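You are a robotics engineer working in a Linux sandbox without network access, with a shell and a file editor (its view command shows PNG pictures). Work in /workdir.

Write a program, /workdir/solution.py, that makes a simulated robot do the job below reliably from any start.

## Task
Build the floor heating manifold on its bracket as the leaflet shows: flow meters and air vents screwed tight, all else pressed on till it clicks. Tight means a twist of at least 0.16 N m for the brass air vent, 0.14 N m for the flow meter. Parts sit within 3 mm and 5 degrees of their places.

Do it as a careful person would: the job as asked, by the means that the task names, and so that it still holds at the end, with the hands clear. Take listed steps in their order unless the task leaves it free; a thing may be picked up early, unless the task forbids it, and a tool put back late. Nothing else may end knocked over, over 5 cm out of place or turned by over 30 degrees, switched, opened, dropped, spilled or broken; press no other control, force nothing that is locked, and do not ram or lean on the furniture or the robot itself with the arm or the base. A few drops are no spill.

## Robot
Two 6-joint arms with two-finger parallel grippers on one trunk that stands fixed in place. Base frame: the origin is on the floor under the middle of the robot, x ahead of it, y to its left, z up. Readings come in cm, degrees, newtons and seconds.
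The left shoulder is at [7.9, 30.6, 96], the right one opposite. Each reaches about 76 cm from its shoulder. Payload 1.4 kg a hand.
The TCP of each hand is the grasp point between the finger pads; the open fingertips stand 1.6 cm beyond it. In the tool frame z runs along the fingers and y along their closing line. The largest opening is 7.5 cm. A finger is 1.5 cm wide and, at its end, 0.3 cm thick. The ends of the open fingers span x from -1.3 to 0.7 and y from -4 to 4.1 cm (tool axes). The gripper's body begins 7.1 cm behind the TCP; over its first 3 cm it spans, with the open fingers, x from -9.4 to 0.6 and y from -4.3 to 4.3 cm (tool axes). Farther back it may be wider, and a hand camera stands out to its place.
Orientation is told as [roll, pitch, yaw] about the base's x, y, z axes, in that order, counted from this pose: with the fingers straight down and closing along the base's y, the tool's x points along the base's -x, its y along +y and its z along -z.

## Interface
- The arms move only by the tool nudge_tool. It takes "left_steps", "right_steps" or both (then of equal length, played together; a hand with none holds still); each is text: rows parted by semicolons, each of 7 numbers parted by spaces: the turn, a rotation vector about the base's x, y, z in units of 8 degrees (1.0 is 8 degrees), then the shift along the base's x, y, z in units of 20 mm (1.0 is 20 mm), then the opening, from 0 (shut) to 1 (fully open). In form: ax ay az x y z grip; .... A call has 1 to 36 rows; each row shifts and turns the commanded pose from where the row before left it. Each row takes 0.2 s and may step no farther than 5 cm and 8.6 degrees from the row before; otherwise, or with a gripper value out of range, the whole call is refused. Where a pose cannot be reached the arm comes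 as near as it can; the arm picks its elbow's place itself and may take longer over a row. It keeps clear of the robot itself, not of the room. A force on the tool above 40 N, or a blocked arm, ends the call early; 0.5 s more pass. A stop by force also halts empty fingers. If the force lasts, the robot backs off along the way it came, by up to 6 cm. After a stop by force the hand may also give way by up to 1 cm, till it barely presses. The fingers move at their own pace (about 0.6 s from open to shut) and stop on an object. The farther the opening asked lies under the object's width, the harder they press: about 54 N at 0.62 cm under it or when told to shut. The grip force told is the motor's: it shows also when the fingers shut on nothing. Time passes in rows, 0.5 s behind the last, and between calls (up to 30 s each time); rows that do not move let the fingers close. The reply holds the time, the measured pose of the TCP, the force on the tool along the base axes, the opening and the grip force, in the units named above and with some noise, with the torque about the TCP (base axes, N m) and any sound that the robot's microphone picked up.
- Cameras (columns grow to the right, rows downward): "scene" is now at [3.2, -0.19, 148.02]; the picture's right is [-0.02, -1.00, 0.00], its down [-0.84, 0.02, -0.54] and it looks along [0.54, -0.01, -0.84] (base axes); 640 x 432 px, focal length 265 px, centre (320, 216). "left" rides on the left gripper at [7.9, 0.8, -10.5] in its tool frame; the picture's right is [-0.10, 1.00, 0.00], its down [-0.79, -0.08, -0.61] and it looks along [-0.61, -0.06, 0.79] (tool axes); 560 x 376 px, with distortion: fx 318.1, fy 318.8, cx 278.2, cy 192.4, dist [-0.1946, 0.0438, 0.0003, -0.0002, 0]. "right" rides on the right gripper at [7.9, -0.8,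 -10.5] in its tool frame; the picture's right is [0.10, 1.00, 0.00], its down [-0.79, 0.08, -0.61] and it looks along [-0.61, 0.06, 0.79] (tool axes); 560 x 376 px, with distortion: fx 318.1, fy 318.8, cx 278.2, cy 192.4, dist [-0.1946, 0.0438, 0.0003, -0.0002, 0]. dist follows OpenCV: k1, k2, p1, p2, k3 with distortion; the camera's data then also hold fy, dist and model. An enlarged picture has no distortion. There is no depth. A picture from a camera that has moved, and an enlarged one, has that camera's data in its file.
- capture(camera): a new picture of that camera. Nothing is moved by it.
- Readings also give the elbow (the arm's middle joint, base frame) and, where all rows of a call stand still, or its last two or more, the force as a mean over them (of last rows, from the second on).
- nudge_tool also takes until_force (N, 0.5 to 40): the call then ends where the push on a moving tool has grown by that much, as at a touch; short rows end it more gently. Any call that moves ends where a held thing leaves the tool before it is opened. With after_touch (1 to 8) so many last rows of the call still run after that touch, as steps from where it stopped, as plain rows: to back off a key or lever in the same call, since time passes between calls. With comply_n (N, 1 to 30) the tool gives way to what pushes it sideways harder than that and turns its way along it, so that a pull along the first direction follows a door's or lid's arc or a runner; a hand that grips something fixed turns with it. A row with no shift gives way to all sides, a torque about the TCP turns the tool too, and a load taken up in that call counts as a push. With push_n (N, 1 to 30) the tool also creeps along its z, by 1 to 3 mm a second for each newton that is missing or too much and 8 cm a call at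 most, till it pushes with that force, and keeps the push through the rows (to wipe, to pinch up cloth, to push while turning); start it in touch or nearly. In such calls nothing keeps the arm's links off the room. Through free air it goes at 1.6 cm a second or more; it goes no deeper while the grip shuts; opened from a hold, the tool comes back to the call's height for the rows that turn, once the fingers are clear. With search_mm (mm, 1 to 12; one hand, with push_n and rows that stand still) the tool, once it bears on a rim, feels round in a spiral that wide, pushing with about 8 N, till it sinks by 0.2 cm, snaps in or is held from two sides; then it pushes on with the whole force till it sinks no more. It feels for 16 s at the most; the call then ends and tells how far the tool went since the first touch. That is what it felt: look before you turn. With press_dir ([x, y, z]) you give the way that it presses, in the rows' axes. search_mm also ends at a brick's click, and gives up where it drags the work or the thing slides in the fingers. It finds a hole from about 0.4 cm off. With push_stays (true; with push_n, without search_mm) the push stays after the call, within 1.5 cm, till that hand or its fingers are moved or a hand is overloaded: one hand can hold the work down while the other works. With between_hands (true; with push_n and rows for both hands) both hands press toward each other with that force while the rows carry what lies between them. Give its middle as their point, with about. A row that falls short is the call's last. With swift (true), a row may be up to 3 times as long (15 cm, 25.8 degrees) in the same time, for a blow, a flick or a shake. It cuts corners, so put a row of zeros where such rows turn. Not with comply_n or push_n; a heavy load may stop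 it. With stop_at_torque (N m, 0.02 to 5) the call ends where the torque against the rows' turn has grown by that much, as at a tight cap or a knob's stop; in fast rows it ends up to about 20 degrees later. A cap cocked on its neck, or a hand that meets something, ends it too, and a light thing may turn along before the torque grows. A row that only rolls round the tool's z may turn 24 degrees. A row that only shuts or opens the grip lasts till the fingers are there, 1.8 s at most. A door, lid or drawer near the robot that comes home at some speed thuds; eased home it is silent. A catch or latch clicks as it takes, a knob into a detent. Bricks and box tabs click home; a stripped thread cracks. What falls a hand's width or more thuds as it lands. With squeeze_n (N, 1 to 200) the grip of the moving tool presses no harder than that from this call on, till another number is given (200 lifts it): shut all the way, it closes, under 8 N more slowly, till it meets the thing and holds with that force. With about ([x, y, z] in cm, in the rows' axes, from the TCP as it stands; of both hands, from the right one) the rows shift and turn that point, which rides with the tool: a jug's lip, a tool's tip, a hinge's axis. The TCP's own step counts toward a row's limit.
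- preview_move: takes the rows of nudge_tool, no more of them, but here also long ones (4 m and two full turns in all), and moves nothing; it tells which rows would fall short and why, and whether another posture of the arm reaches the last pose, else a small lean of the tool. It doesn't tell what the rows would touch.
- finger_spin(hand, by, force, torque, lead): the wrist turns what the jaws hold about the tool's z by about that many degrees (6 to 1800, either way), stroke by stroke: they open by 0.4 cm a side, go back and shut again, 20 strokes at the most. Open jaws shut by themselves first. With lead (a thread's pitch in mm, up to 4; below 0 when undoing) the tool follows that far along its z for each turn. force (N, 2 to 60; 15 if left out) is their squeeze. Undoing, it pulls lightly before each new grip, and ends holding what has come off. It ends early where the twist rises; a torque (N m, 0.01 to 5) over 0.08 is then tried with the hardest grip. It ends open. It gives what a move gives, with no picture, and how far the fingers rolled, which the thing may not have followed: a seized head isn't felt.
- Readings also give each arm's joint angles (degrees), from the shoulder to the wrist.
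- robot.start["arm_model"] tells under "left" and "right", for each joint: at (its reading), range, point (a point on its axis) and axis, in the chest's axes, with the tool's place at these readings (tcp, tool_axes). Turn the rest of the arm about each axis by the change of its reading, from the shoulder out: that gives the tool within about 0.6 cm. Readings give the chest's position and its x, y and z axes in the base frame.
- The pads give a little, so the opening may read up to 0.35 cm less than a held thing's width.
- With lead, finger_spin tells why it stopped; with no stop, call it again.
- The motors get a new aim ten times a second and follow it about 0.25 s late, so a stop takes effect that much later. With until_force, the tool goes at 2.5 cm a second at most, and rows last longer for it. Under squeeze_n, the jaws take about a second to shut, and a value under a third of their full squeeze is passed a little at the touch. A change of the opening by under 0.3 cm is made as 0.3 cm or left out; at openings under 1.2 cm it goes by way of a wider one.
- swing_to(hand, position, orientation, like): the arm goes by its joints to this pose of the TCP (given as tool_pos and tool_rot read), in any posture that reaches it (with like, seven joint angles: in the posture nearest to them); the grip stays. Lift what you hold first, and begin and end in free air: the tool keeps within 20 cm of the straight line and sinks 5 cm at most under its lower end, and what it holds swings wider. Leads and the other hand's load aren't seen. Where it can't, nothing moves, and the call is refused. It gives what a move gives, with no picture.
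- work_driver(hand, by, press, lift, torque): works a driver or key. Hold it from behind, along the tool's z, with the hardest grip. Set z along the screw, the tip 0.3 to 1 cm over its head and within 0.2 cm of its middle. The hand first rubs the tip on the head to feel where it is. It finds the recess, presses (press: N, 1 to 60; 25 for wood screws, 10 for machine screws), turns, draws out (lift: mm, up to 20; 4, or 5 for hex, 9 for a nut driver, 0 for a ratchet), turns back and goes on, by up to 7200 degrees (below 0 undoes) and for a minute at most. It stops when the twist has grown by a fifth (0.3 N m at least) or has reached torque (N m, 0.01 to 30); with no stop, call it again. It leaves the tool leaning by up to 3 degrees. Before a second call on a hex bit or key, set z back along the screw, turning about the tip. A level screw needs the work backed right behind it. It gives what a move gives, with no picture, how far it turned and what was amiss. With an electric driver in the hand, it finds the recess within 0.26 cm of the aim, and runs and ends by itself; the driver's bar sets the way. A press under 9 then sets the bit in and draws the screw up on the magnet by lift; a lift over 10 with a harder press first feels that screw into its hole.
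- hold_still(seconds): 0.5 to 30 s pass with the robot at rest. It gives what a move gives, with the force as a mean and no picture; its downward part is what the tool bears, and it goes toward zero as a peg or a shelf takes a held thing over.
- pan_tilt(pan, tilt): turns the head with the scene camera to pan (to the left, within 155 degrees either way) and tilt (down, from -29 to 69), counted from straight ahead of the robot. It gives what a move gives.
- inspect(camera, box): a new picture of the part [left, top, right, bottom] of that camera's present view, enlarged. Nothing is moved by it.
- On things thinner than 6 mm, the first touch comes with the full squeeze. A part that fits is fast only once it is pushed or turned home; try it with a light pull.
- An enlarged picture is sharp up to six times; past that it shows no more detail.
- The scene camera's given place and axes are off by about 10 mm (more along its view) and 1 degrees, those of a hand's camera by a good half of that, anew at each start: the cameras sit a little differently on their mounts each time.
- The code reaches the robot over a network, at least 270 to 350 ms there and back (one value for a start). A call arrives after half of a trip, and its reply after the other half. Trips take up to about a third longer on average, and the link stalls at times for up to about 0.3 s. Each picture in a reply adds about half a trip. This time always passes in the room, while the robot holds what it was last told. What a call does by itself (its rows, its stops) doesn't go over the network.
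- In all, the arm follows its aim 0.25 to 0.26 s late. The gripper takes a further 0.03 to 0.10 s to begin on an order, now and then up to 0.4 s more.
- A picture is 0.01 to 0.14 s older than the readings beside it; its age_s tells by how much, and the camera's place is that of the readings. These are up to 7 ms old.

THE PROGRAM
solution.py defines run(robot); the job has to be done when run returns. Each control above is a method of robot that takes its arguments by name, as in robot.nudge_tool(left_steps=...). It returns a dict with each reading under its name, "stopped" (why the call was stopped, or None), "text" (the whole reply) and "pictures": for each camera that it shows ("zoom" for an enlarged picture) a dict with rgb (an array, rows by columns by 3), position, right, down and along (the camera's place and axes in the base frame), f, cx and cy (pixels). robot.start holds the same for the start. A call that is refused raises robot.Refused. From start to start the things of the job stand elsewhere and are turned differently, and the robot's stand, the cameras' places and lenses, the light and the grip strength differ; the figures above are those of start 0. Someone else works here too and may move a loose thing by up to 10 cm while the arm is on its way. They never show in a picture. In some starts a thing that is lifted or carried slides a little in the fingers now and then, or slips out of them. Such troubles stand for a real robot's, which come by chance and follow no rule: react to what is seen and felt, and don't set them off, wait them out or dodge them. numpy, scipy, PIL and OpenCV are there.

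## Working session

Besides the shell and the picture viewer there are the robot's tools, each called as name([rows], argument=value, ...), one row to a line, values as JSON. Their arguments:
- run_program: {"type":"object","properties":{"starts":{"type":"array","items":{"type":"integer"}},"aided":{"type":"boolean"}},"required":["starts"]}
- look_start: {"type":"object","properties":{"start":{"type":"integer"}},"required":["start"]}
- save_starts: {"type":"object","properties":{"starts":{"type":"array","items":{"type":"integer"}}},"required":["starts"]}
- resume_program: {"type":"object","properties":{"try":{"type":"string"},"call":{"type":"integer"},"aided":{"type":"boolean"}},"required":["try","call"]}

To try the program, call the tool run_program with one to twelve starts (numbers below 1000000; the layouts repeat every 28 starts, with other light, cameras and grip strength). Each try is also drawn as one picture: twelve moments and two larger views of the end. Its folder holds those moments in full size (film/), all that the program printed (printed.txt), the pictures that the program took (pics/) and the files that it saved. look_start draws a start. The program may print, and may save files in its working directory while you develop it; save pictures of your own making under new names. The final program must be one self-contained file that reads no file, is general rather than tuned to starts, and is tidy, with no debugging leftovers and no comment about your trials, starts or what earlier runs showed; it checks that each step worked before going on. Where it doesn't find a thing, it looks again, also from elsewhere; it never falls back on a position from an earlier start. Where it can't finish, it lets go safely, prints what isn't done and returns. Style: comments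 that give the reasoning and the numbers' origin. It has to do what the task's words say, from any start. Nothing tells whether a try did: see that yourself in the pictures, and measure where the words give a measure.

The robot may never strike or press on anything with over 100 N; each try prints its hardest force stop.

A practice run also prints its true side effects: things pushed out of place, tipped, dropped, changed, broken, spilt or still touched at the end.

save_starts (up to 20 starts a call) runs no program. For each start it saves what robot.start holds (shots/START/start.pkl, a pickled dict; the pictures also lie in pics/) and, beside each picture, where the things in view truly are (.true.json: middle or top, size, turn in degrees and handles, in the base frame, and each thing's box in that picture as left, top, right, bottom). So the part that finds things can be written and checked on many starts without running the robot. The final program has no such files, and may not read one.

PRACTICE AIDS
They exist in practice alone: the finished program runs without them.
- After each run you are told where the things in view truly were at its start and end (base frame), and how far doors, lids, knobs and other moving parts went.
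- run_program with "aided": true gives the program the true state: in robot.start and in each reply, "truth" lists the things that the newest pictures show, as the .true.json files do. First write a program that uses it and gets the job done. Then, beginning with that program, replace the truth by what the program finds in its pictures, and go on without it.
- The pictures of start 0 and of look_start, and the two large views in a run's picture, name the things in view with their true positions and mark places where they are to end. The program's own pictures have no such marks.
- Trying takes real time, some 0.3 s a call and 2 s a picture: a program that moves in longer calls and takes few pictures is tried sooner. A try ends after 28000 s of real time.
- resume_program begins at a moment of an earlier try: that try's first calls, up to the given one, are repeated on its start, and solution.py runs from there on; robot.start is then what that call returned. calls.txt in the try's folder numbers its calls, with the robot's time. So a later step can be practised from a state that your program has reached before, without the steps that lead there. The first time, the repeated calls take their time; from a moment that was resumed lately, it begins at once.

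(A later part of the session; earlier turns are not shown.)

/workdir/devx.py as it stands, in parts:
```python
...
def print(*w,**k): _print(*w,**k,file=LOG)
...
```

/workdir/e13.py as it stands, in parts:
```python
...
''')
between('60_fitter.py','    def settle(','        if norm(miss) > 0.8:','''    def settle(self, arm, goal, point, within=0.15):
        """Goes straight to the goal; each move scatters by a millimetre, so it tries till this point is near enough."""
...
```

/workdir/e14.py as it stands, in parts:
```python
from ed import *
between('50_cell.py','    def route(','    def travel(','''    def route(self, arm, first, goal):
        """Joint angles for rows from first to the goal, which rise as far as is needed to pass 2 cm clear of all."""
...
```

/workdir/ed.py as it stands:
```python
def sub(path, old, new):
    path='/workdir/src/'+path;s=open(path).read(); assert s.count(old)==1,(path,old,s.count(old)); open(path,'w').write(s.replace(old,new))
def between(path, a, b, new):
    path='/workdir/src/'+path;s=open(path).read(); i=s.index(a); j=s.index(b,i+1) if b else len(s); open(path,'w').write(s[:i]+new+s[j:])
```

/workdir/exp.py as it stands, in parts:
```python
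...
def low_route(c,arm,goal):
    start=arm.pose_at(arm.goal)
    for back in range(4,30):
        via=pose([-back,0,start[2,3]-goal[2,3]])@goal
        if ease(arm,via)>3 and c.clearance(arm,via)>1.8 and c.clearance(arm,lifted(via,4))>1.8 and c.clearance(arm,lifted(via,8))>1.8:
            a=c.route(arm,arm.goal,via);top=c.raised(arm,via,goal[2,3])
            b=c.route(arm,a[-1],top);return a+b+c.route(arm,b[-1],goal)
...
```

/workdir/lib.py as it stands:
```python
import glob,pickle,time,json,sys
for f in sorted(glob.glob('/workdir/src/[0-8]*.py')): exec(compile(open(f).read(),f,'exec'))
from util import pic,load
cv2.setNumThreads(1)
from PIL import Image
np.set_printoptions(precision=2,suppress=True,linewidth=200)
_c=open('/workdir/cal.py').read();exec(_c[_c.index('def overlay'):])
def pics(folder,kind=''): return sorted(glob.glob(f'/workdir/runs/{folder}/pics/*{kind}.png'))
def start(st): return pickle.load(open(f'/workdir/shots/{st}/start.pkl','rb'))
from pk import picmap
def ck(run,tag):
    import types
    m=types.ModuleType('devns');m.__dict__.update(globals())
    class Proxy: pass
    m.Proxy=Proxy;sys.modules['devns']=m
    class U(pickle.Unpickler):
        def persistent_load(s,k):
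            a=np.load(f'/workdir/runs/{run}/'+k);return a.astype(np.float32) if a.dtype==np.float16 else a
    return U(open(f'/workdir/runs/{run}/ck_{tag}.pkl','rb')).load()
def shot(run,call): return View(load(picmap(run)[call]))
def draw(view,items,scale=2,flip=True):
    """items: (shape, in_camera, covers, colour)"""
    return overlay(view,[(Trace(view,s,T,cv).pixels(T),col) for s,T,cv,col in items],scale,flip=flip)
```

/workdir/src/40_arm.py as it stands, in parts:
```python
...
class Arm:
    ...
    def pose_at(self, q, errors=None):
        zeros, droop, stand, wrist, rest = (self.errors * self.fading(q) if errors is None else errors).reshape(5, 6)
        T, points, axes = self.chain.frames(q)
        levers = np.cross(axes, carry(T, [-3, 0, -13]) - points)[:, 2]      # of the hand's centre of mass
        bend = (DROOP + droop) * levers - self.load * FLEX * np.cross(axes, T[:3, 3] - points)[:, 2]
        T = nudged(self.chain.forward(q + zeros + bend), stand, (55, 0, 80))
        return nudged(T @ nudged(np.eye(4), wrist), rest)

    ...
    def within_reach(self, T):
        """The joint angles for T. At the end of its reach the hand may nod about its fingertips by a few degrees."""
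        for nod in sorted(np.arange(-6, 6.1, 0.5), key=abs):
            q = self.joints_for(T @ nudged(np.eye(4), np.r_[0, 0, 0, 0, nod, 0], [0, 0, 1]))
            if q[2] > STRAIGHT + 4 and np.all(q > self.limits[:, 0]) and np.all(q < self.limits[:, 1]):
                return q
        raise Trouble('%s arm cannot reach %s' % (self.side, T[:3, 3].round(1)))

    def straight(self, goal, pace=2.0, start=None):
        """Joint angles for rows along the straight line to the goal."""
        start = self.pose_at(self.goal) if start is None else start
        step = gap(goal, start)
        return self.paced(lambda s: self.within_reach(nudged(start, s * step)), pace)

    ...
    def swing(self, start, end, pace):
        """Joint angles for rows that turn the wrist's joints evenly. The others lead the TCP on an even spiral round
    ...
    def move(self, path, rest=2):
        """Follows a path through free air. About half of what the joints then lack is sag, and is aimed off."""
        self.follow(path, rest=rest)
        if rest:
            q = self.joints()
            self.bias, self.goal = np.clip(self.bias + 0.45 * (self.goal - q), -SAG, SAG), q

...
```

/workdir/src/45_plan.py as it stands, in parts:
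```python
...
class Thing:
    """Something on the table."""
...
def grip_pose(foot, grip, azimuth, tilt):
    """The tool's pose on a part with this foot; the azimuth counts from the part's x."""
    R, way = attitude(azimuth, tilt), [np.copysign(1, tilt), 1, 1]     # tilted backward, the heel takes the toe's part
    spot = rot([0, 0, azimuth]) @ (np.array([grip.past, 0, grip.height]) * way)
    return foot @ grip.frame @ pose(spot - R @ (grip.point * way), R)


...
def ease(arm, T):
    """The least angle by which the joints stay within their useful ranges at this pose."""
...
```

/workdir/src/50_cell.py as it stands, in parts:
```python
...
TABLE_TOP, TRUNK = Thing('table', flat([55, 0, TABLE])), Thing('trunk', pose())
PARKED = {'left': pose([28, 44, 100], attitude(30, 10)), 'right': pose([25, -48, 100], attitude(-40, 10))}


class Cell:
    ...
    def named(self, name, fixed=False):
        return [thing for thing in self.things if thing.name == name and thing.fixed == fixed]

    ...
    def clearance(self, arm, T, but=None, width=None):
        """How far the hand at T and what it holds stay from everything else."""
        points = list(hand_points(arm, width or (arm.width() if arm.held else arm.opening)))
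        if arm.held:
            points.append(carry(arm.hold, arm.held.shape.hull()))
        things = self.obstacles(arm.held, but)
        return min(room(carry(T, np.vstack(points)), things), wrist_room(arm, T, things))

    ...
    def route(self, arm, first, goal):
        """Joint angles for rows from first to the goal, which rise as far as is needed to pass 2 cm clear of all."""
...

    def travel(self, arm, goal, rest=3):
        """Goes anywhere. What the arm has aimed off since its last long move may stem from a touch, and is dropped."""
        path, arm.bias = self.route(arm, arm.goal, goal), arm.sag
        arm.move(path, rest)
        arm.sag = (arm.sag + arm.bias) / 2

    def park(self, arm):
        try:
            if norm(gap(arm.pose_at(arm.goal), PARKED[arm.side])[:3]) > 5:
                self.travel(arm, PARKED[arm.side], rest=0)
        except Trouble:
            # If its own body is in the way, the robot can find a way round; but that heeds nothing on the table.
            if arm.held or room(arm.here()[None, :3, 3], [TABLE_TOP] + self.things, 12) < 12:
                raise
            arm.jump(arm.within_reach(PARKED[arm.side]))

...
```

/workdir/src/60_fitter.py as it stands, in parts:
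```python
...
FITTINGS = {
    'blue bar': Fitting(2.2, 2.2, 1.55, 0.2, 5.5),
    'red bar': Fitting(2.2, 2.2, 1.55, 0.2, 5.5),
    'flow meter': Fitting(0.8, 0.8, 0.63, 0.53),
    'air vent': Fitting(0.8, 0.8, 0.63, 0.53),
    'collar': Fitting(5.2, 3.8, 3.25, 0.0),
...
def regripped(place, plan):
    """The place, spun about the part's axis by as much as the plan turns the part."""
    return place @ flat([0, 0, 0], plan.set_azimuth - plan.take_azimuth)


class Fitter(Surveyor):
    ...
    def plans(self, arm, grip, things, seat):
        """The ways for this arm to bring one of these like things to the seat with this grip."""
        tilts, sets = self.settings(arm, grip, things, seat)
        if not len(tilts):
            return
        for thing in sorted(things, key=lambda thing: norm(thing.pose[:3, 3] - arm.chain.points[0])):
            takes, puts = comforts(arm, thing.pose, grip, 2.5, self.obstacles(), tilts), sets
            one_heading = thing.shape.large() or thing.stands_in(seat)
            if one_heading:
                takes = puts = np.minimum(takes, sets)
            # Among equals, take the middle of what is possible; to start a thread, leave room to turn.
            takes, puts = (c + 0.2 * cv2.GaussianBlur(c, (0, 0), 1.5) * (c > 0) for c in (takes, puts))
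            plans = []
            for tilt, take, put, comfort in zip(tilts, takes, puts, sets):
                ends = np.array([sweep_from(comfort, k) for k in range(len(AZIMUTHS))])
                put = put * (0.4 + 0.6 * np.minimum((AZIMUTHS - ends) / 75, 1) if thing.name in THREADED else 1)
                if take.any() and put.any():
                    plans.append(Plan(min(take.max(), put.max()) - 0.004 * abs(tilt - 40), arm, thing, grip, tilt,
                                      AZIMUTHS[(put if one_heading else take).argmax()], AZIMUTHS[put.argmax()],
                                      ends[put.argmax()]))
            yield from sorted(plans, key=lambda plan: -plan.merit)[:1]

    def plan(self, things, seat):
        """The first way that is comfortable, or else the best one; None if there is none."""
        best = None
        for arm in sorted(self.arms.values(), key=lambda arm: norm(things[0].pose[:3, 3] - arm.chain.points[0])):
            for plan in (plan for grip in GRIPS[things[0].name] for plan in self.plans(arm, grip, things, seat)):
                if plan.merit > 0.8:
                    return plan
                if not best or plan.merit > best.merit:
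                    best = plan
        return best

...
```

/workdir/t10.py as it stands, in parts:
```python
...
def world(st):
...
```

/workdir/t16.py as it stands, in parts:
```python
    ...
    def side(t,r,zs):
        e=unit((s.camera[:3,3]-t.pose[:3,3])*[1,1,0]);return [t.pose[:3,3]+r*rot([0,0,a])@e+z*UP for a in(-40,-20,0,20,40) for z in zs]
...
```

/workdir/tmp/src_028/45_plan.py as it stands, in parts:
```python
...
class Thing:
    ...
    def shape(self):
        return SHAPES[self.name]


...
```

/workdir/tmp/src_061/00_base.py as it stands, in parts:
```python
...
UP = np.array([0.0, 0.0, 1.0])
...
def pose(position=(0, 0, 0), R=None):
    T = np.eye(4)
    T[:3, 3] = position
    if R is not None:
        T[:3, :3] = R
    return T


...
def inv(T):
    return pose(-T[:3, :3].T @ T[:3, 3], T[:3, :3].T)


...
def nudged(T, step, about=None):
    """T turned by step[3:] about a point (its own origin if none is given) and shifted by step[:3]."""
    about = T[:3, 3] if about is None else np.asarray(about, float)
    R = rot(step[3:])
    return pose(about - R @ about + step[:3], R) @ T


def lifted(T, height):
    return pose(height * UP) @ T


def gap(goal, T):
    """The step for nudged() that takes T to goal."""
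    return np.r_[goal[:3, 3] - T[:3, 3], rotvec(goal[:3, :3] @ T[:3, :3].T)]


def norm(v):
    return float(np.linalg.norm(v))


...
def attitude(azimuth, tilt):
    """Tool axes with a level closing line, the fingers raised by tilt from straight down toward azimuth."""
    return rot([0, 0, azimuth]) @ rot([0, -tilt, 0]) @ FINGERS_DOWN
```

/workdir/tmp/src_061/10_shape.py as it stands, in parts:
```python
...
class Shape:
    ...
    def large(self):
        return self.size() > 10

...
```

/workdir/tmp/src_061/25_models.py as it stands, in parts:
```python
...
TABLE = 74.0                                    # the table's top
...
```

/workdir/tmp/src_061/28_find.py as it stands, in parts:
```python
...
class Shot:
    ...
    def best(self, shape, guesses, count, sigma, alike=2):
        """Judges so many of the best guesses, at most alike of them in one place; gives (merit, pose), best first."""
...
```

```bash
cd /workdir; cat > t92.py <<'E'
from t10 import *
def carryinfo(st):
    c,T=world(st);out=[]
    for name,where,seat in c.steps:
        if not c.named(name): continue
        p=c.plan(c.named(name),seat)
        if p:
            arm=p.arm;at=grip_pose(p.thing.pose,p.grip,p.take_azimuth,p.tilt)
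            arm.held,arm.hold=p.thing,inv(at)@p.thing.pose;arm.reply=dict(arm.reply);arm.reply[arm.side+'_gripper_width']=p.grip.width
            first=arm.within_reach(lifted(at,2.5));goal=lifted(regripped(seat,p),FITTINGS[name].clear+1.2)@inv(arm.hold)
            path=c.route(arm,first,goal);P=[arm.pose_at(q)@arm.hold for q in path];B=c.things[0].pose[:3,3]
            out.append('%-16s %s t%d az %4.0f>%4.0f rows %2d lean %4.1f from %s to %s top %.1f'%(name,arm.side[0],p.tilt,p.take_azimuth,p.set_azimuth,len(path),max(map(lean_of,P)),(P[0][:3,3]-B).round(),(P[-1][:3,3]-B).round(),max(x[2,3] for x in P)-74))
            arm.held=None;c.things.remove(p.thing)
        else: c.things.remove(c.named(name)[0])
        th=Thing(name,seat);th.fixed=True;c.things.append(th)
    return '%d %s\n'%(st,B)+'\n'.join(out)
if __name__=='__main__':
    from multiprocessing import Pool
    with Pool(2) as p:
        for r in p.imap(carryinfo,map(int,sys.argv[1:])): print(r,flush=True)
E
time python t92.py 0 2 3 8
```

```text
0 [52.5 -6.5 74. ]
blue bar         l t40 az  -52> -52 rows 44 lean 10.9 from [ 1. 28.  6.] to [-0.  0.  8.] top 15.1
red bar          l t55 az  -45> -45 rows 42 lean 17.1 from [-3. 35.  6.] to [10.  0. 12.] top 15.1
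flow meter       r t55 az   22>  52 rows 30 lean  0.3 from [ 15. -34.   5.] to [10.  5. 14.] top 13.9
flow meter       r t50 az   -8>  60 rows 26 lean  2.7 from [ 15. -28.   5.] to [10. -0. 14.] top 13.9
flow meter       r t45 az   15>  52 rows 18 lean  0.7 from [ 16. -22.   5.] to [10. -6. 14.] top 13.9
air vent         r t50 az   38>  45 rows 20 lean  0.5 from [  9. -34.   5.] to [ 10. -12.  14.] top 13.9
air vent         r t45 az   -8>  22 rows 14 lean  0.8 from [ 10. -22.   5.] to [ -0. -12.  10.] top 9.9
collar           l t50 az    0> -30 rows 24 lean  3.8 from [-7. 11.  4.] to [10.  6. 19.] top 22.5
collar           r t45 az  -38>   8 rows 28 lean  5.3 from [-8. -8.  4.] to [10. -0. 19.] top 22.5
collar           r t45 az    0>   0 rows 27 lean  2.4 from [-11.  -1.   4.] to [10. -6. 19.] top 22.5
valve head       r t50 az   22>  22 rows 38 lean  5.6 from [ -9. -38.   4.] to [ 0.  5. 10.] top 15.5
valve head       r t50 az   22>  22 rows 28 lean  2.3 from [ -6. -28.   4.] to [ 0. -0. 10.] top 15.5
valve head       r t50 az   22>  22 rows 18 lean  0.6 from [ -8. -14.   4.] to [-0. -6. 10.] top 15.5
red thermometer  r t55 az   30>  15 rows 32 lean  5.4 from [  4. -21.   4.] to [10. 12. 15.] top 18.7
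blue thermometer r t50 az  -22>   0 rows 37 lean  1.9 from [  2. -33.   4.] to [ 0. 12. 11.] top 15.7
2 [52.5 -1.5 74. ]
blue bar         l t40 az  -38> -38 rows 33 lean  6.2 from [-4. 25.  6.] to [0. 0. 8.] top 13.1
red bar          l t50 az  -45> -45 rows 33 lean  7.8 from [-3. 33.  6.] to [10.  0. 12.] top 15.1
flow meter       r t60 az    0>  52 rows 25 lean  1.2 from [ 15. -26.   5.] to [10.  6. 14.] top 13.9
flow meter       r t55 az   30>  52 rows 26 lean  0.3 from [ 14. -32.   5.] to [10.  0. 14.] top 13.9
flow meter       r t50 az   22>  52 rows 16 lean  0.4 from [ 15. -20.   5.] to [10. -5. 14.] top 13.9
air vent         r t50 az   45>  45 rows 19 lean  0.9 from [  8. -32.   5.] to [ 10. -12.  14.] top 13.9
air vent         r t45 az   60>  22 rows 16 lean  4.6 from [  9. -20.   5.] to [ -0. -12.  10.] top 9.9
collar           l t45 az   -8> -22 rows 26 lean  3.9 from [-10.  14.   4.] to [10.  6. 19.] top 22.5
collar           r t50 az   -8>  15 rows 27 lean  4.1 from [-10. -10.   4.] to [10.  0. 19.] top 22.5
collar           r t45 az    8>   8 rows 27 lean  1.6 from [-9.  6.  4.] to [10. -5. 19.] top 22.5
valve head       r t50 az   22>  22 rows 37 lean  5.5 from [-10. -37.   4.] to [-0.  6. 11.] top 15.5
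valve head       r t50 az   22>  22 rows 28 lean  2.5 from [ -7. -28.   4.] to [-0.  0. 11.] top 15.5
valve head       r t50 az   22>  22 rows 21 lean  1.1 from [ -7. -21.   4.] to [-0. -5. 11.] top 15.5
red thermometer  r t60 az   30>  15 rows 30 lean  5.0 from [  2. -20.   4.] to [10. 12. 15.] top 18.7
blue thermometer r t50 az  -22>   8 rows 37 lean  2.0 from [  2. -32.   4.] to [-0. 12. 11.] top 15.7
3 [47.5 -6.5 74. ]
blue bar         l t40 az  -52> -52 rows 38 lean  6.4 from [ 5. 23.  6.] to [0. 0. 8.] top 15.1
red bar          l t50 az  -52> -52 rows 35 lean  7.8 from [ 5. 31.  6.] to [10.  0. 12.] top 15.1
flow meter       r t45 az   38>  60 rows 25 lean  0.4 from [ 12. -25.   5.] to [10.  5. 14.] top 13.9
flow meter       r t40 az   -8>  52 rows 25 lean  1.1 from [ 13. -31.   5.] to [10.  0. 14.] top 13.9
flow meter       r t35 az  -15>  45 rows 25 lean  0.9 from [ 15. -36.   5.] to [10. -5. 14.] top 13.9
air vent         r t45 az   45>  60 rows 16 lean  0.2 from [  6. -26.   5.] to [ 10. -12.  14.] top 13.9
air vent         r t45 az   22>  22 rows 21 lean  2.2 from [  9. -38.   5.] to [ -0. -12.  10.] top 9.9
collar           l t45 az    0> -22 rows 24 lean  3.0 from [-7.  8.  4.] to [10.  6. 19.] top 22.5
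collar           r t40 az  -38>   0 rows 26 lean  3.8 from [-8. -9.  4.] to [10.  0. 19.] top 22.5
collar           r t40 az    8>   0 rows 25 lean  1.4 from [-7. -1.  4.] to [10. -5. 19.] top 22.5
valve head       r t50 az   22>  22 rows 35 lean  6.4 from [-11. -33.   4.] to [-0.  5. 10.] top 15.5
valve head       r t50 az  -30>  22 rows 23 lean  4.4 from [-12. -16.   4.] to [-0. -0. 10.] top 12.5
valve head       r t50 az  -30>  22 rows 26 lean  2.5 from [ -9. -23.   4.] to [-0. -6. 10.] top 15.5
red thermometer  r t50 az  -22>  15 rows 36 lean  3.3 from [ -0. -28.   4.] to [10. 12. 15.] top 18.7
blue thermometer r t50 az  -22>  -8 rows 45 lean  4.7 from [  3. -40.   4.] to [-0. 12. 11.] top 18.7
8 [47.5 -1.5 74. ]
blue bar         l t40 az  -45> -45 rows 37 lean  5.5 from [ 3. 26.  6.] to [-0. -0.  8.] top 15.1
red bar          l t45 az  -60> -60 rows 34 lean  6.5 from [ 3. 34.  6.] to [10. -0. 12.] top 15.1
flow meter       r t50 az   -8>  68 rows 29 lean  2.9 from [ 18. -29.   5.] to [10.  6. 14.] top 13.9
flow meter       r t45 az   15>  60 rows 28 lean  0.3 from [ 18. -35.   5.] to [10.  0. 14.] top 13.9
flow meter       r t45 az   15>  45 rows 18 lean  0.3 from [ 19. -23.   5.] to [10. -5. 14.] top 13.9
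air vent         r t50 az   30>  52 rows 20 lean  0.2 from [ 12. -34.   5.] to [ 10. -12.  14.] top 13.9
air vent         r t45 az   38>  22 rows 17 lean  2.0 from [ 13. -22.   5.] to [ -0. -12.  10.] top 11.9
collar           l t40 az   -8> -38 rows 24 lean  3.9 from [-7.  7.  4.] to [10.  5. 19.] top 22.5
collar           r t50 az    0>   8 rows 24 lean  1.9 from [-6. -7.  4.] to [10.  0. 19.] top 22.5
valve head       r t50 az   22>  22 rows 36 lean  5.4 from [ -6. -35.   4.] to [-0.  6. 11.] top 15.5
valve head       r t50 az   22>  22 rows 27 lean  2.4 from [ -5. -26.   4.] to [-0.  0. 11.] top 15.5
valve head       r t50 az   60>  22 rows 22 lean  5.0 from [ -2. -18.   4.] to [-0. -5. 11.] top 15.5
red thermometer  r t55 az   30>   8 rows 36 lean  6.3 from [  6. -21.   4.] to [10. 12. 15.] top 22.7
blue thermometer r t50 az  -22>   0 rows 41 lean  2.9 from [  5. -33.   4.] to [-0. 12. 11.] top 18.7
real	2m28.965s
user	4m52.454s
sys	0m0.152s
```

View /workdir/start0/pics/000_scene.png

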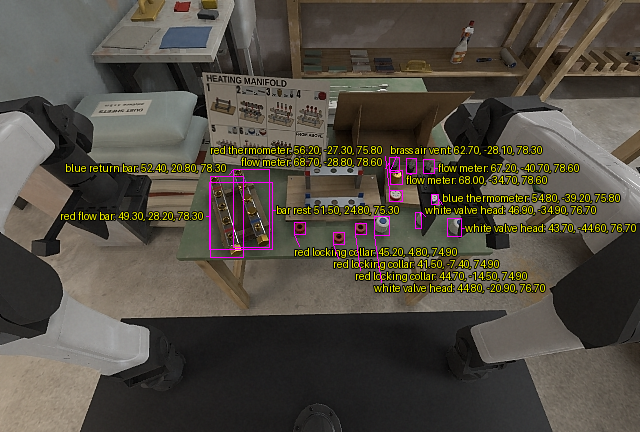

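```bash
cd /workdir; cp -r src tmp/src_063; cat > e15.py <<'E'
from ed import *
sub('50_cell.py','''    def travel(self, arm, goal, rest=3):
        """Goes anywhere. What the arm has aimed off since its last long move may stem from a touch, and is dropped."""
        path, arm.bias = self.route(arm, arm.goal, goal), arm.sag
''','''    def low_route(self, arm, first, goal):
        """The same by a way that stays low as far as the table in front of the goal; None if no such way is clear."""
        start = arm.pose_at(first)
        for rise, back in product((0, 2, 4), range(6, 22, 2)):
            ends = lifted(start, rise), pose([-back, 0, start[2, 3] + rise - goal[2, 3]]) @ goal
            if all(ease(arm, T) > 5 and self.clearance(arm, T) > 2 for T in ends):
                a, b = map(arm.within_reach, ends)
                if all(self.clearance(arm, arm.pose_at(q)) > 1.5 for q in arm.swing(a, b, 1.5)):
                    return arm.swing(first, a, 2.5) + arm.swing(a, b, 2.5) + self.route(arm, b, goal)

    def travel(self, arm, goal, rest=3):
        """Goes anywhere. What the arm has aimed off since its last long move may stem from a touch, and is dropped."""
        path, arm.bias = self.route(arm, arm.goal, goal), arm.sag
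''')
sub('60_fitter.py',"for thing in sorted(things, key=lambda thing: norm(thing.pose[:3, 3] - arm.chain.points[0])):","for thing in sorted(things, key=lambda thing: norm((thing.pose - seat)[:3, 3])):")
sub('60_fitter.py',"if not best or plan.merit > best.merit:","if not best or plan.merit > 1.08 * best.merit:")
E
cat ed.py; python e15.py; cat > t92.py <<'E'
from t10 import *
def carryinfo(st):
    c,T=world(st);out=[]
    for name,where,seat in c.steps:
        if not c.named(name): continue
        p=c.plan(c.named(name),seat)
        if p:
            arm=p.arm;at=grip_pose(p.thing.pose,p.grip,p.take_azimuth,p.tilt)
            arm.held,arm.hold=p.thing,inv(at)@p.thing.pose;arm.reply=dict(arm.reply);arm.reply[arm.side+'_gripper_width']=p.grip.width
            first=arm.within_reach(lifted(at,2.5));goal=lifted(regripped(seat,p),FITTINGS[name].clear+1.2)@inv(arm.hold)
            B=c.things[0].pose[:3,3];s='%-16s %s m%.2f t%d az %4.0f>%4.0f from %s'%(name,arm.side[0],p.merit,p.tilt,p.take_azimuth,p.set_azimuth,(p.thing.pose[:2,3]-B[:2]).round())
            for f in c.route,c.low_route:
                t0=time.time();path=f(arm,first,goal)
                if path:
                    P=np.array([(arm.pose_at(q)@arm.hold)[:3,3]-B for q in path]);s+=' | n%2d high %2d sum %3.0f top %.1f xmin %.0f %.1fs'%(len(path),(P[:,2]>6).sum(),P[:,2].sum(),P[:,2].max(),P[:,0].min(),time.time()-t0)
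            out.append(s)
            arm.held=None;c.things.remove(p.thing)
        else: c.things.remove(c.named(name)[0])
        th=Thing(name,seat);th.fixed=True;c.things.append(th)
    return '%d %s\n'%(st,B)+'\n'.join(out)
if __name__=='__main__':
    from multiprocessing import Pool
    with Pool(2) as p:
        for r in p.imap(carryinfo,map(int,sys.argv[1:])): print(r,flush=True)
E
time python t92.py 0 2 3 8
```

```text
def sub(path, old, new):
    path='/workdir/src/'+path;s=open(path).read(); assert s.count(old)==1,(path,old,s.count(old)); open(path,'w').write(s.replace(old,new))
def between(path, a, b, new):
    path='/workdir/src/'+path;s=open(path).read(); i=s.index(a); j=s.index(b,i+1) if b else len(s); open(path,'w').write(s[:i]+new+s[j:])
0 [52.5 -6.5 74. ]
blue bar         l m1.15 t40 az  -52> -52 from [ 1. 28.] | n44 high 44 sum 618 top 15.1 xmin -0 1.5s
red bar          l m0.78 t55 az  -45> -45 from [-3. 35.] | n42 high 42 sum 603 top 15.1 xmin -3 1.5s
flow meter       r m0.94 t55 az   15>  52 from [ 16. -22.] | n23 high 22 sum 295 top 13.9 xmin 10 0.8s
flow meter       r m0.85 t50 az   -8>  60 from [ 16. -28.] | n26 high 25 sum 336 top 13.9 xmin 10 0.9s
flow meter       r m0.83 t45 az   15>  52 from [ 15. -34.] | n24 high 23 sum 309 top 13.9 xmin 10 0.8s
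air vent         r m1.04 t50 az   -8>  45 from [ 10. -22.] | n22 high 21 sum 281 top 13.9 xmin 10 0.7s
air vent         r m1.07 t45 az   38>  22 from [  9. -34.] | n19 high 18 sum 179 top 9.9 xmin -0 0.5s | n27 high 26 sum 221 top 9.8 xmin -10 0.8s
collar           l m0.52 t50 az    0> -30 from [-7. 11.] | n24 high 22 sum 425 top 22.5 xmin -7 0.9s | n30 high 18 sum 373 top 20.5 xmin -7 0.9s
collar           r m0.90 t45 az  -38>   8 from [-8. -8.] | n28 high 26 sum 515 top 22.5 xmin -8 1.0s | n34 high 18 sum 391 top 20.5 xmin -8 0.9s
collar           r m1.07 t45 az    0>   0 from [-11.  -1.] | n27 high 25 sum 493 top 22.5 xmin -11 1.1s | n30 high 24 sum 480 top 22.5 xmin -11 1.1s
valve head       r m0.69 t50 az   22>  22 from [ -8. -14.] | n21 high 19 sum 235 top 12.5 xmin -8 0.6s | n26 high 11 sum 193 top 12.5 xmin -8 0.5s
valve head       r m0.69 t50 az   22>  22 from [ -6. -28.] | n28 high 26 sum 378 top 15.5 xmin -6 0.8s | n29 high  9 sum 180 top 10.5 xmin -10 0.8s
valve head       r m0.69 t50 az   22>  22 from [ -9. -38.] | n31 high 29 sum 425 top 15.5 xmin -9 1.0s | n35 high 12 sum 183 top 10.5 xmin -14 0.7s
red thermometer  r m0.38 t55 az   30>  15 from [  4. -21.] | n32 high 30 sum 526 top 18.7 xmin 4 0.9s
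blue thermometer r m1.07 t50 az  -22>   0 from [  2. -33.] | n37 high 35 sum 526 top 15.7 xmin -0 1.2s
2 [52.5 -1.5 74. ]
blue bar         l m1.19 t40 az  -38> -38 from [-4. 25.] | n33 high 33 sum 406 top 13.1 xmin -4 1.0s
red bar          l m0.86 t50 az  -45> -45 from [-3. 33.] | n33 high 33 sum 468 top 15.1 xmin -3 1.2s
flow meter       r m0.83 t60 az    0>  52 from [ 15. -26.] | n25 high 24 sum 322 top 13.9 xmin 10 0.7s
flow meter       r m0.95 t55 az   22>  52 from [ 15. -20.] | n19 high 18 sum 239 top 13.9 xmin 10 0.6s
flow meter       r m1.05 t55 az   30>  52 from [ 14. -32.] | n23 high 22 sum 294 top 13.9 xmin 10 0.7s
air vent         r m1.03 t45 az   45>  52 from [  9. -20.] | n12 high 11 sum 142 top 13.9 xmin 9 0.4s
air vent         r m1.08 t50 az   45>  30 from [  8. -32.] | n18 high 17 sum 169 top 9.9 xmin 0 0.5s | n32 high 12 sum 236 top 10.4 xmin -14 0.8s
collar           l m0.77 t45 az   -8> -22 from [-9.  6.] | n25 high 23 sum 448 top 22.5 xmin -9 1.0s | n31 high 23 sum 463 top 22.5 xmin -10 1.2s
collar           r m0.57 t50 az   -8>  15 from [-10. -10.] | n27 high 25 sum 493 top 22.5 xmin -10 1.1s | n34 high 24 sum 490 top 22.5 xmin -10 1.2s
collar           r m0.94 t45 az   38>   8 from [-10.  14.] | n30 high 28 sum 560 top 22.5 xmin -10 1.1s | n38 high 24 sum 500 top 22.5 xmin -10 1.2s
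valve head       r m0.69 t50 az  -30>  22 from [ -7. -21.] | n27 high 25 sum 363 top 15.5 xmin -7 0.7s | n31 high 12 sum 224 top 12.5 xmin -10 0.8s
valve head       r m0.69 t50 az  -30>  22 from [ -7. -28.] | n28 high 26 sum 379 top 15.5 xmin -7 0.8s | n36 high 15 sum 210 top 10.5 xmin -18 0.9s
valve head       r m0.69 t50 az   22>  22 from [-10. -36.] | n30 high 28 sum 409 top 15.5 xmin -10 1.0s | n31 high 10 sum 157 top 10.5 xmin -12 0.6s
red thermometer  r m0.04 t60 az   30>  15 from [  2. -20.] | n30 high 28 sum 489 top 18.7 xmin 2 1.0s
blue thermometer r m1.01 t50 az  -22>   8 from [  2. -32.] | n37 high 35 sum 526 top 15.7 xmin -0 1.2s
3 [47.5 -6.5 74. ]
blue bar         l m1.19 t40 az  -52> -52 from [ 5. 23.] | n38 high 38 sum 527 top 15.1 xmin -0 1.3s
red bar          l m1.00 t50 az  -52> -52 from [ 5. 31.] | n35 high 35 sum 498 top 15.1 xmin 5 1.2s
flow meter       r m0.86 t45 az   38>  60 from [ 12. -25.] | n25 high 24 sum 322 top 13.9 xmin 10 0.6s
flow meter       r m1.01 t40 az   -8>  52 from [ 13. -31.] | n25 high 24 sum 322 top 13.9 xmin 10 0.8s
flow meter       r m1.03 t35 az  -15>  45 from [ 15. -36.] | n25 high 24 sum 322 top 13.9 xmin 10 0.9s
air vent         r m1.07 t45 az   45>  60 from [  6. -26.] | n16 high 15 sum 197 top 13.9 xmin 6 0.6s | n33 high 32 sum 350 top 13.9 xmin -10 0.9s
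air vent         r m1.09 t45 az   22>  22 from [  9. -38.] | n21 high 20 sum 199 top 9.9 xmin -0 0.6s | n29 high 28 sum 237 top 9.8 xmin -10 0.7s
collar           l m1.12 t45 az    0> -22 from [-7.  8.] | n24 high 22 sum 425 top 22.5 xmin -7 0.9s | n28 high 18 sum 364 top 20.5 xmin -7 0.8s
collar           r m1.14 t40 az    8>   0 from [-7. -1.] | n24 high 22 sum 425 top 22.5 xmin -7 0.9s | n24 high 18 sum 346 top 20.5 xmin -7 0.8s
collar           r m1.14 t40 az  -38>   0 from [-8. -9.] | n26 high 24 sum 470 top 22.5 xmin -8 0.9s | n32 high 18 sum 382 top 20.5 xmin -8 0.9s
valve head       r m0.69 t50 az  -30>  22 from [-12. -16.] | n24 high 22 sum 272 top 12.5 xmin -12 0.7s | n30 high 12 sum 187 top 12.5 xmin -12 0.6s
valve head       r m0.69 t50 az  -30>  22 from [ -9. -23.] | n26 high 24 sum 347 top 15.5 xmin -9 0.8s | n28 high 10 sum 150 top 10.5 xmin -12 0.6s
valve head       r m0.69 t50 az  -68>  22 from [-11. -33.] | n37 high 35 sum 518 top 15.5 xmin -11 1.2s | n39 high 10 sum 177 top 10.5 xmin -12 0.7s
red thermometer  r m1.02 t50 az  -22>  15 from [ -0. -28.] | n36 high 34 sum 602 top 18.7 xmin -1 1.1s
blue thermometer r m1.07 t50 az  -22>  -8 from [  3. -40.] | n45 high 43 sum 754 top 18.7 xmin -0 1.4s
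8 [47.5 -1.5 74. ]
blue bar         l m1.19 t40 az  -45> -45 from [ 3. 26.] | n37 high 37 sum 512 top 15.1 xmin -0 1.3s
red bar          l m1.09 t45 az  -60> -60 from [ 3. 34.] | n34 high 34 sum 483 top 15.1 xmin 3 1.2s
flow meter       r m0.85 t50 az   -8>  68 from [ 18. -29.] | n29 high 28 sum 378 top 13.9 xmin 10 0.8s
flow meter       r m0.86 t45 az   15>  60 from [ 19. -23.] | n21 high 20 sum 267 top 13.9 xmin 10 0.7s
flow meter       r m0.90 t35 az   15>  45 from [ 18. -35.] | n24 high 23 sum 308 top 13.9 xmin 10 0.8s
air vent         r m1.05 t45 az   38>  60 from [ 13. -22.] | n14 high 13 sum 169 top 13.9 xmin 10 0.4s
air vent         r m1.09 t50 az   30>  30 from [ 12. -34.] | n20 high 19 sum 189 top 9.9 xmin -0 0.6s | n32 high 31 sum 264 top 9.8 xmin -14 1.1s
collar           l m1.16 t40 az   -8> -38 from [-7.  7.] | n24 high 22 sum 425 top 22.5 xmin -7 0.9s | n32 high 20 sum 414 top 20.5 xmin -8 0.9s
collar           r m0.32 t50 az    0>   8 from [-6. -7.] | n24 high 22 sum 425 top 22.5 xmin -6 0.8s
valve head       r m0.67 t55 az    8>  22 from [ -2. -18.] | n25 high 23 sum 332 top 15.5 xmin -2 0.6s
valve head       r m0.69 t50 az   22>  22 from [ -5. -26.] | n27 high 25 sum 363 top 15.5 xmin -5 0.8s | n29 high 10 sum 186 top 10.5 xmin -12 0.7s
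valve head       r m0.69 t50 az   22>  22 from [ -6. -35.] | n29 high 27 sum 394 top 15.5 xmin -6 0.9s | n30 high  9 sum 185 top 10.5 xmin -10 0.7s
red thermometer  r m0.49 t55 az   30>   8 from [  6. -21.] | n36 high 34 sum 683 top 22.7 xmin 6 1.0s
blue thermometer r m1.06 t50 az  -22>   0 from [  5. -33.] | n41 high 39 sum 679 top 18.7 xmin -0 1.2s
real	2m53.568s
user	5m39.966s
sys	0m0.135s
```

```bash
cd /workdir; cat > e16.py <<'E'
from ed import *
between('50_cell.py','    def low_route(','    def park(','''    def low_route(self, arm, first, goal):
        """The same for a held part, by a way that stays low in the lane before the bracket and rises only in front of
        the goal; None if the lane is not clear."""
        start, bracket = arm.pose_at(first), self.named('bracket', fixed=True)[0].pose
        for height in start[2, 3] + np.array([0, 1.5, 3]):
            shifts = [(LANE - (inv(bracket) @ T @ arm.hold)[0, 3], T) for T in (start, goal)]
            corners = [pose(x * bracket[:3, 0] + (height - T[2, 3]) * UP) @ T for x, T in [(0, start), *shifts]]
            if all(ease(arm, T) > 5 for T in corners):
                stops = [first, *map(arm.within_reach, corners)]
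                legs = list(zip(stops, stops[1:]))
                if all(self.clearance(arm, arm.pose_at(q)) > 1.5 for a, b in legs[1:] for q in arm.swing(a, b, 1.5)):
                    return [q for a, b in legs for q in arm.swing(a, b, 2.5)] + self.route(arm, stops[-1], goal)

    def travel(self, arm, goal, rest=3):
        """Goes anywhere. A small part is carried by the lower of two ways: if it slips out high up, it bounces off the
        table. What the arm has aimed off since its last long move may stem from a touch, and is dropped."""
        path = self.route(arm, arm.goal, goal)
        if arm.held and not arm.held.shape.large():
            path = min(path, self.low_route(arm, arm.goal, goal) or path,
                       key=lambda rows: sum((arm.pose_at(q) @ arm.hold)[2, 3] - TABLE for q in rows))
        arm.bias = arm.sag
        arm.move(path, rest)
        arm.sag = (arm.sag + arm.bias) / 2

''')
sub('50_cell.py','''attitude(-40, 10))}
''','''attitude(-40, 10))}
LANE = -7.5                                     # the x on the bracket at which a part passes 1 cm before its board
''')
E
python e16.py; time python t92.py 0 2 3 8
```

```text
0 [52.5 -6.5 74. ]
blue bar         l m1.15 t40 az  -52> -52 from [ 1. 28.] | n44 high 44 sum 618 top 15.1 xmin -0 1.5s
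red bar          l m0.78 t55 az  -45> -45 from [-3. 35.] | n42 high 42 sum 603 top 15.1 xmin -3 1.5s
flow meter       r m0.94 t55 az   15>  52 from [ 16. -22.] | n23 high 22 sum 295 top 13.9 xmin 10 0.8s
flow meter       r m0.85 t50 az   -8>  60 from [ 16. -28.] | n26 high 25 sum 336 top 13.9 xmin 10 0.8s | n50 high 49 sum 454 top 14.9 xmin -8 0.9s
flow meter       r m0.83 t45 az   15>  52 from [ 15. -34.] | n24 high 23 sum 309 top 13.9 xmin 10 0.7s
air vent         r m1.04 t50 az   -8>  45 from [ 10. -22.] | n22 high 21 sum 281 top 13.9 xmin 10 0.6s
air vent         r m1.07 t45 az   38>  22 from [  9. -34.] | n19 high 18 sum 179 top 9.9 xmin -0 0.5s
collar           l m0.52 t50 az    0> -30 from [-7. 11.] | n24 high 22 sum 425 top 22.5 xmin -7 0.9s | n31 high 19 sum 379 top 20.0 xmin -8 0.9s
collar           r m0.90 t45 az  -38>   8 from [-8. -8.] | n28 high 26 sum 515 top 22.5 xmin -8 1.0s | n35 high 19 sum 395 top 20.0 xmin -8 0.9s
collar           r m1.07 t45 az    0>   0 from [-11.  -1.] | n27 high 25 sum 493 top 22.5 xmin -11 1.0s | n26 high 19 sum 359 top 20.0 xmin -11 0.8s
valve head       r m0.69 t50 az   22>  22 from [ -8. -14.] | n21 high 19 sum 235 top 12.5 xmin -8 0.6s | n25 high 10 sum 170 top 12.0 xmin -8 0.4s
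valve head       r m0.69 t50 az   22>  22 from [ -6. -28.] | n28 high 26 sum 378 top 15.5 xmin -6 0.8s
valve head       r m0.69 t50 az   22>  22 from [ -9. -38.] | n31 high 29 sum 425 top 15.5 xmin -9 1.0s
red thermometer  r m0.38 t55 az   30>  15 from [  4. -21.] | n32 high 30 sum 526 top 18.7 xmin 4 0.8s
blue thermometer r m1.07 t50 az  -22>   0 from [  2. -33.] | n37 high 35 sum 526 top 15.7 xmin -0 1.0s
2 [52.5 -1.5 74. ]
blue bar         l m1.19 t40 az  -38> -38 from [-4. 25.] | n33 high 33 sum 406 top 13.1 xmin -4 1.0s
red bar          l m0.86 t50 az  -45> -45 from [-3. 33.] | n33 high 33 sum 468 top 15.1 xmin -3 1.1s
flow meter       r m0.83 t60 az    0>  52 from [ 15. -26.] | n25 high 24 sum 322 top 13.9 xmin 10 0.7s
flow meter       r m0.95 t55 az   22>  52 from [ 15. -20.] | n19 high 18 sum 239 top 13.9 xmin 10 0.5s
flow meter       r m1.05 t55 az   30>  52 from [ 14. -32.] | n23 high 22 sum 294 top 13.9 xmin 10 0.7s
air vent         r m1.03 t45 az   45>  52 from [  9. -20.] | n12 high 11 sum 142 top 13.9 xmin 9 0.4s | n33 high 32 sum 337 top 14.9 xmin -7 0.7s
air vent         r m1.08 t50 az   45>  30 from [  8. -32.] | n18 high 17 sum 169 top 9.9 xmin 0 0.5s
collar           l m0.77 t45 az   -8> -22 from [-9.  6.] | n25 high 23 sum 448 top 22.5 xmin -9 1.0s | n28 high 19 sum 367 top 20.0 xmin -9 0.9s
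collar           r m0.57 t50 az   -8>  15 from [-10. -10.] | n27 high 25 sum 493 top 22.5 xmin -10 1.0s | n30 high 19 sum 375 top 20.0 xmin -10 0.9s
collar           r m0.94 t45 az   38>   8 from [-10.  14.] | n30 high 28 sum 560 top 22.5 xmin -10 1.1s | n34 high 19 sum 391 top 20.0 xmin -10 0.9s
valve head       r m0.69 t50 az  -30>  22 from [ -7. -21.] | n27 high 25 sum 363 top 15.5 xmin -7 0.7s
valve head       r m0.69 t50 az  -30>  22 from [ -7. -28.] | n28 high 26 sum 379 top 15.5 xmin -7 0.8s
valve head       r m0.69 t50 az   22>  22 from [-10. -36.] | n30 high 28 sum 409 top 15.5 xmin -10 0.9s | n32 high 10 sum 198 top 12.0 xmin -10 0.5s
red thermometer  r m0.04 t60 az   30>  15 from [  2. -20.] | n30 high 28 sum 489 top 18.7 xmin 2 0.8s
blue thermometer r m1.01 t50 az  -22>   8 from [  2. -32.] | n37 high 35 sum 526 top 15.7 xmin -0 1.1s
3 [47.5 -6.5 74. ]
blue bar         l m1.19 t40 az  -52> -52 from [ 5. 23.] | n38 high 38 sum 527 top 15.1 xmin -0 1.1s
red bar          l m1.00 t50 az  -52> -52 from [ 5. 31.] | n35 high 35 sum 498 top 15.1 xmin 5 1.0s
flow meter       r m0.86 t45 az   38>  60 from [ 12. -25.] | n25 high 24 sum 322 top 13.9 xmin 10 0.6s
flow meter       r m1.01 t40 az   -8>  52 from [ 13. -31.] | n25 high 24 sum 322 top 13.9 xmin 10 0.7s
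flow meter       r m1.03 t35 az  -15>  45 from [ 15. -36.] | n25 high 24 sum 322 top 13.9 xmin 10 0.8s
air vent         r m1.07 t45 az   45>  60 from [  6. -26.] | n16 high 15 sum 197 top 13.9 xmin 6 0.5s | n35 high 34 sum 351 top 14.9 xmin -8 0.7s
air vent         r m1.09 t45 az   22>  22 from [  9. -38.] | n21 high 20 sum 199 top 9.9 xmin -0 0.6s | n36 high 35 sum 269 top 9.9 xmin -8 0.5s
collar           l m1.12 t45 az    0> -22 from [-7.  8.] | n24 high 22 sum 425 top 22.5 xmin -7 0.8s | n29 high 19 sum 371 top 20.0 xmin -8 0.8s
collar           r m1.14 t40 az    8>   0 from [-7. -1.] | n24 high 22 sum 425 top 22.5 xmin -7 0.8s | n25 high 19 sum 355 top 20.0 xmin -8 0.8s
collar           r m1.14 t40 az  -38>   0 from [-8. -9.] | n26 high 24 sum 470 top 22.5 xmin -8 0.8s | n33 high 19 sum 387 top 20.0 xmin -8 0.8s
valve head       r m0.69 t50 az  -30>  22 from [-12. -16.] | n24 high 22 sum 272 top 12.5 xmin -12 0.6s | n30 high 10 sum 190 top 12.0 xmin -12 0.5s
valve head       r m0.69 t50 az  -30>  22 from [ -9. -23.] | n26 high 24 sum 347 top 15.5 xmin -9 0.7s | n28 high 10 sum 182 top 12.0 xmin -9 0.5s
valve head       r m0.69 t50 az  -68>  22 from [-11. -33.] | n37 high 35 sum 518 top 15.5 xmin -11 1.1s | n40 high 10 sum 230 top 12.0 xmin -11 0.6s
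red thermometer  r m1.02 t50 az  -22>  15 from [ -0. -28.] | n36 high 34 sum 602 top 18.7 xmin -1 1.1s
blue thermometer r m1.07 t50 az  -22>  -8 from [  3. -40.] | n45 high 43 sum 754 top 18.7 xmin -0 1.3s
8 [47.5 -1.5 74. ]
blue bar         l m1.19 t40 az  -45> -45 from [ 3. 26.] | n37 high 37 sum 512 top 15.1 xmin -0 1.1s
red bar          l m1.09 t45 az  -60> -60 from [ 3. 34.] | n34 high 34 sum 483 top 15.1 xmin 3 1.1s
flow meter       r m0.85 t50 az   -8>  68 from [ 18. -29.] | n29 high 28 sum 378 top 13.9 xmin 10 0.7s
flow meter       r m0.86 t45 az   15>  60 from [ 19. -23.] | n21 high 20 sum 267 top 13.9 xmin 10 0.6s
flow meter       r m0.90 t35 az   15>  45 from [ 18. -35.] | n24 high 23 sum 308 top 13.9 xmin 10 0.8s
air vent         r m1.05 t45 az   38>  60 from [ 13. -22.] | n14 high 13 sum 169 top 13.9 xmin 10 0.4s | n37 high 36 sum 365 top 14.9 xmin -7 0.7s
air vent         r m1.09 t50 az   30>  30 from [ 12. -34.] | n20 high 19 sum 189 top 9.9 xmin -0 0.5s
collar           l m1.16 t40 az   -8> -38 from [-7.  7.] | n24 high 22 sum 425 top 22.5 xmin -7 0.8s | n31 high 19 sum 379 top 20.0 xmin -8 0.8s
collar           r m0.32 t50 az    0>   8 from [-6. -7.] | n24 high 22 sum 425 top 22.5 xmin -6 0.8s | n27 high 19 sum 363 top 20.0 xmin -8 0.8s
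valve head       r m0.67 t55 az    8>  22 from [ -2. -18.] | n25 high 23 sum 332 top 15.5 xmin -2 0.5s
valve head       r m0.69 t50 az   22>  22 from [ -5. -26.] | n27 high 25 sum 363 top 15.5 xmin -5 0.7s
valve head       r m0.69 t50 az   22>  22 from [ -6. -35.] | n29 high 27 sum 394 top 15.5 xmin -6 0.9s
red thermometer  r m0.49 t55 az   30>   8 from [  6. -21.] | n36 high 34 sum 683 top 22.7 xmin 6 1.0s
blue thermometer r m1.06 t50 az  -22>   0 from [  5. -33.] | n41 high 39 sum 679 top 18.7 xmin -0 1.2s
real	2m32.480s
user	5m0.533s
sys	0m0.088s
```

```bash
cd /workdir; cat > e17.py <<'E'
from ed import *
between('50_cell.py','            if all(ease(arm, T) > 5 for T in corners):','    def travel(','''            legs = list(zip([start] + corners, corners))
            poses = (nudged(a, share * gap(b, a)) for a, b in legs[1:] for share in np.linspace(0, 1, 25))
            if all(ease(arm, T) > 5 and self.clearance(arm, T) > 1.5 for T in poses):
                rows = [q for a, b in legs for q in arm.straight(b, 2.5, a)]
                return rows + self.route(arm, rows[-1], goal)

''')
E
python e17.py; time python t92.py 0 2 3 8 | grep -v "bar \|meter   \|vent"
```

```text
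0 [52.5 -6.5 74. ]
collar           l m0.52 t50 az    0> -30 from [-7. 11.] | n24 high 22 sum 425 top 22.5 xmin -7 0.8s | n31 high 19 sum 379 top 20.0 xmin -8 0.9s
collar           r m0.90 t45 az  -38>   8 from [-8. -8.] | n28 high 26 sum 515 top 22.5 xmin -8 0.9s | n35 high 19 sum 395 top 20.0 xmin -8 1.0s
collar           r m1.07 t45 az    0>   0 from [-11.  -1.] | n27 high 25 sum 493 top 22.5 xmin -11 1.0s | n26 high 19 sum 359 top 20.0 xmin -11 1.0s
valve head       r m0.69 t50 az   22>  22 from [ -8. -14.] | n21 high 19 sum 235 top 12.5 xmin -8 0.5s | n25 high 10 sum 170 top 12.0 xmin -8 0.5s
valve head       r m0.69 t50 az   22>  22 from [ -6. -28.] | n28 high 26 sum 378 top 15.5 xmin -6 0.7s | n30 high 10 sum 191 top 12.0 xmin -8 0.6s
valve head       r m0.69 t50 az   22>  22 from [ -9. -38.] | n31 high 29 sum 425 top 15.5 xmin -9 0.9s | n32 high 10 sum 199 top 12.0 xmin -9 0.6s
red thermometer  r m0.38 t55 az   30>  15 from [  4. -21.] | n32 high 30 sum 526 top 18.7 xmin 4 0.8s | n43 high 15 sum 320 top 15.0 xmin -8 0.7s
blue thermometer r m1.07 t50 az  -22>   0 from [  2. -33.] | n37 high 35 sum 526 top 15.7 xmin -0 1.0s | n43 high 10 sum 251 top 12.2 xmin -8 0.6s
2 [52.5 -1.5 74. ]
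collar           l m0.77 t45 az   -8> -22 from [-9.  6.] | n25 high 23 sum 448 top 22.5 xmin -9 0.9s | n28 high 19 sum 367 top 20.0 xmin -9 1.0s
collar           r m0.57 t50 az   -8>  15 from [-10. -10.] | n27 high 25 sum 493 top 22.5 xmin -10 0.9s | n30 high 19 sum 376 top 20.0 xmin -10 1.0s
collar           r m0.94 t45 az   38>   8 from [-10.  14.] | n30 high 28 sum 560 top 22.5 xmin -10 1.0s | n34 high 19 sum 391 top 20.0 xmin -10 1.0s
valve head       r m0.69 t50 az  -30>  22 from [ -7. -21.] | n27 high 25 sum 363 top 15.5 xmin -7 0.7s | n28 high 10 sum 183 top 12.0 xmin -8 0.6s
valve head       r m0.69 t50 az  -30>  22 from [ -7. -28.] | n28 high 26 sum 379 top 15.5 xmin -7 0.7s | n29 high 10 sum 187 top 12.0 xmin -8 0.6s
valve head       r m0.69 t50 az   22>  22 from [-10. -36.] | n30 high 28 sum 409 top 15.5 xmin -10 0.9s | n32 high 10 sum 198 top 12.0 xmin -10 0.6s
red thermometer  r m0.04 t60 az   30>  15 from [  2. -20.] | n30 high 28 sum 489 top 18.7 xmin 2 0.8s | n41 high 15 sum 311 top 15.0 xmin -8 0.7s
blue thermometer r m1.01 t50 az  -22>   8 from [  2. -32.] | n37 high 35 sum 526 top 15.7 xmin -0 1.1s | n43 high 10 sum 252 top 12.2 xmin -8 0.6s
3 [47.5 -6.5 74. ]
collar           l m1.12 t45 az    0> -22 from [-7.  8.] | n24 high 22 sum 425 top 22.5 xmin -7 0.8s | n29 high 19 sum 371 top 20.0 xmin -8 0.9s
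collar           r m1.14 t40 az    8>   0 from [-7. -1.] | n24 high 22 sum 425 top 22.5 xmin -7 0.8s | n25 high 19 sum 355 top 20.0 xmin -8 0.9s
collar           r m1.14 t40 az  -38>   0 from [-8. -9.] | n26 high 24 sum 470 top 22.5 xmin -8 0.8s | n33 high 19 sum 387 top 20.0 xmin -8 1.0s
valve head       r m0.69 t50 az  -30>  22 from [-12. -16.] | n24 high 22 sum 272 top 12.5 xmin -12 0.6s | n30 high 10 sum 190 top 12.0 xmin -12 0.6s
valve head       r m0.69 t50 az  -30>  22 from [ -9. -23.] | n26 high 24 sum 347 top 15.5 xmin -9 0.7s | n28 high 10 sum 182 top 12.0 xmin -9 0.7s
valve head       r m0.69 t50 az  -68>  22 from [-11. -33.] | n37 high 35 sum 518 top 15.5 xmin -11 1.1s | n40 high 10 sum 230 top 12.0 xmin -11 0.7s
red thermometer  r m1.02 t50 az  -22>  15 from [ -0. -28.] | n36 high 34 sum 602 top 18.7 xmin -1 1.1s | n44 high 15 sum 324 top 15.0 xmin -8 0.8s
blue thermometer r m1.07 t50 az  -22>  -8 from [  3. -40.] | n45 high 43 sum 754 top 18.7 xmin -0 1.3s | n47 high 10 sum 268 top 12.2 xmin -8 0.6s
8 [47.5 -1.5 74. ]
collar           l m1.16 t40 az   -8> -38 from [-7.  7.] | n24 high 22 sum 425 top 22.5 xmin -7 0.8s | n31 high 19 sum 379 top 20.0 xmin -8 0.9s
collar           r m0.32 t50 az    0>   8 from [-6. -7.] | n24 high 22 sum 425 top 22.5 xmin -6 0.7s | n27 high 19 sum 363 top 20.0 xmin -8 0.9s
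valve head       r m0.67 t55 az    8>  22 from [ -2. -18.] | n25 high 23 sum 332 top 15.5 xmin -2 0.5s
valve head       r m0.69 t50 az   22>  22 from [ -5. -26.] | n27 high 25 sum 363 top 15.5 xmin -5 0.7s | n29 high 10 sum 186 top 12.0 xmin -8 0.7s
valve head       r m0.69 t50 az   22>  22 from [ -6. -35.] | n29 high 27 sum 394 top 15.5 xmin -6 0.9s | n30 high 10 sum 190 top 12.0 xmin -8 0.7s
red thermometer  r m0.49 t55 az   30>   8 from [  6. -21.] | n36 high 34 sum 683 top 22.7 xmin 6 1.0s | n44 high 15 sum 324 top 15.0 xmin -8 0.8s
blue thermometer r m1.06 t50 az  -22>   0 from [  5. -33.] | n41 high 39 sum 679 top 18.7 xmin -0 1.1s | n46 high 10 sum 264 top 12.2 xmin -8 0.6s
real	2m32.230s
user	4m59.243s
sys	0m0.094s
```

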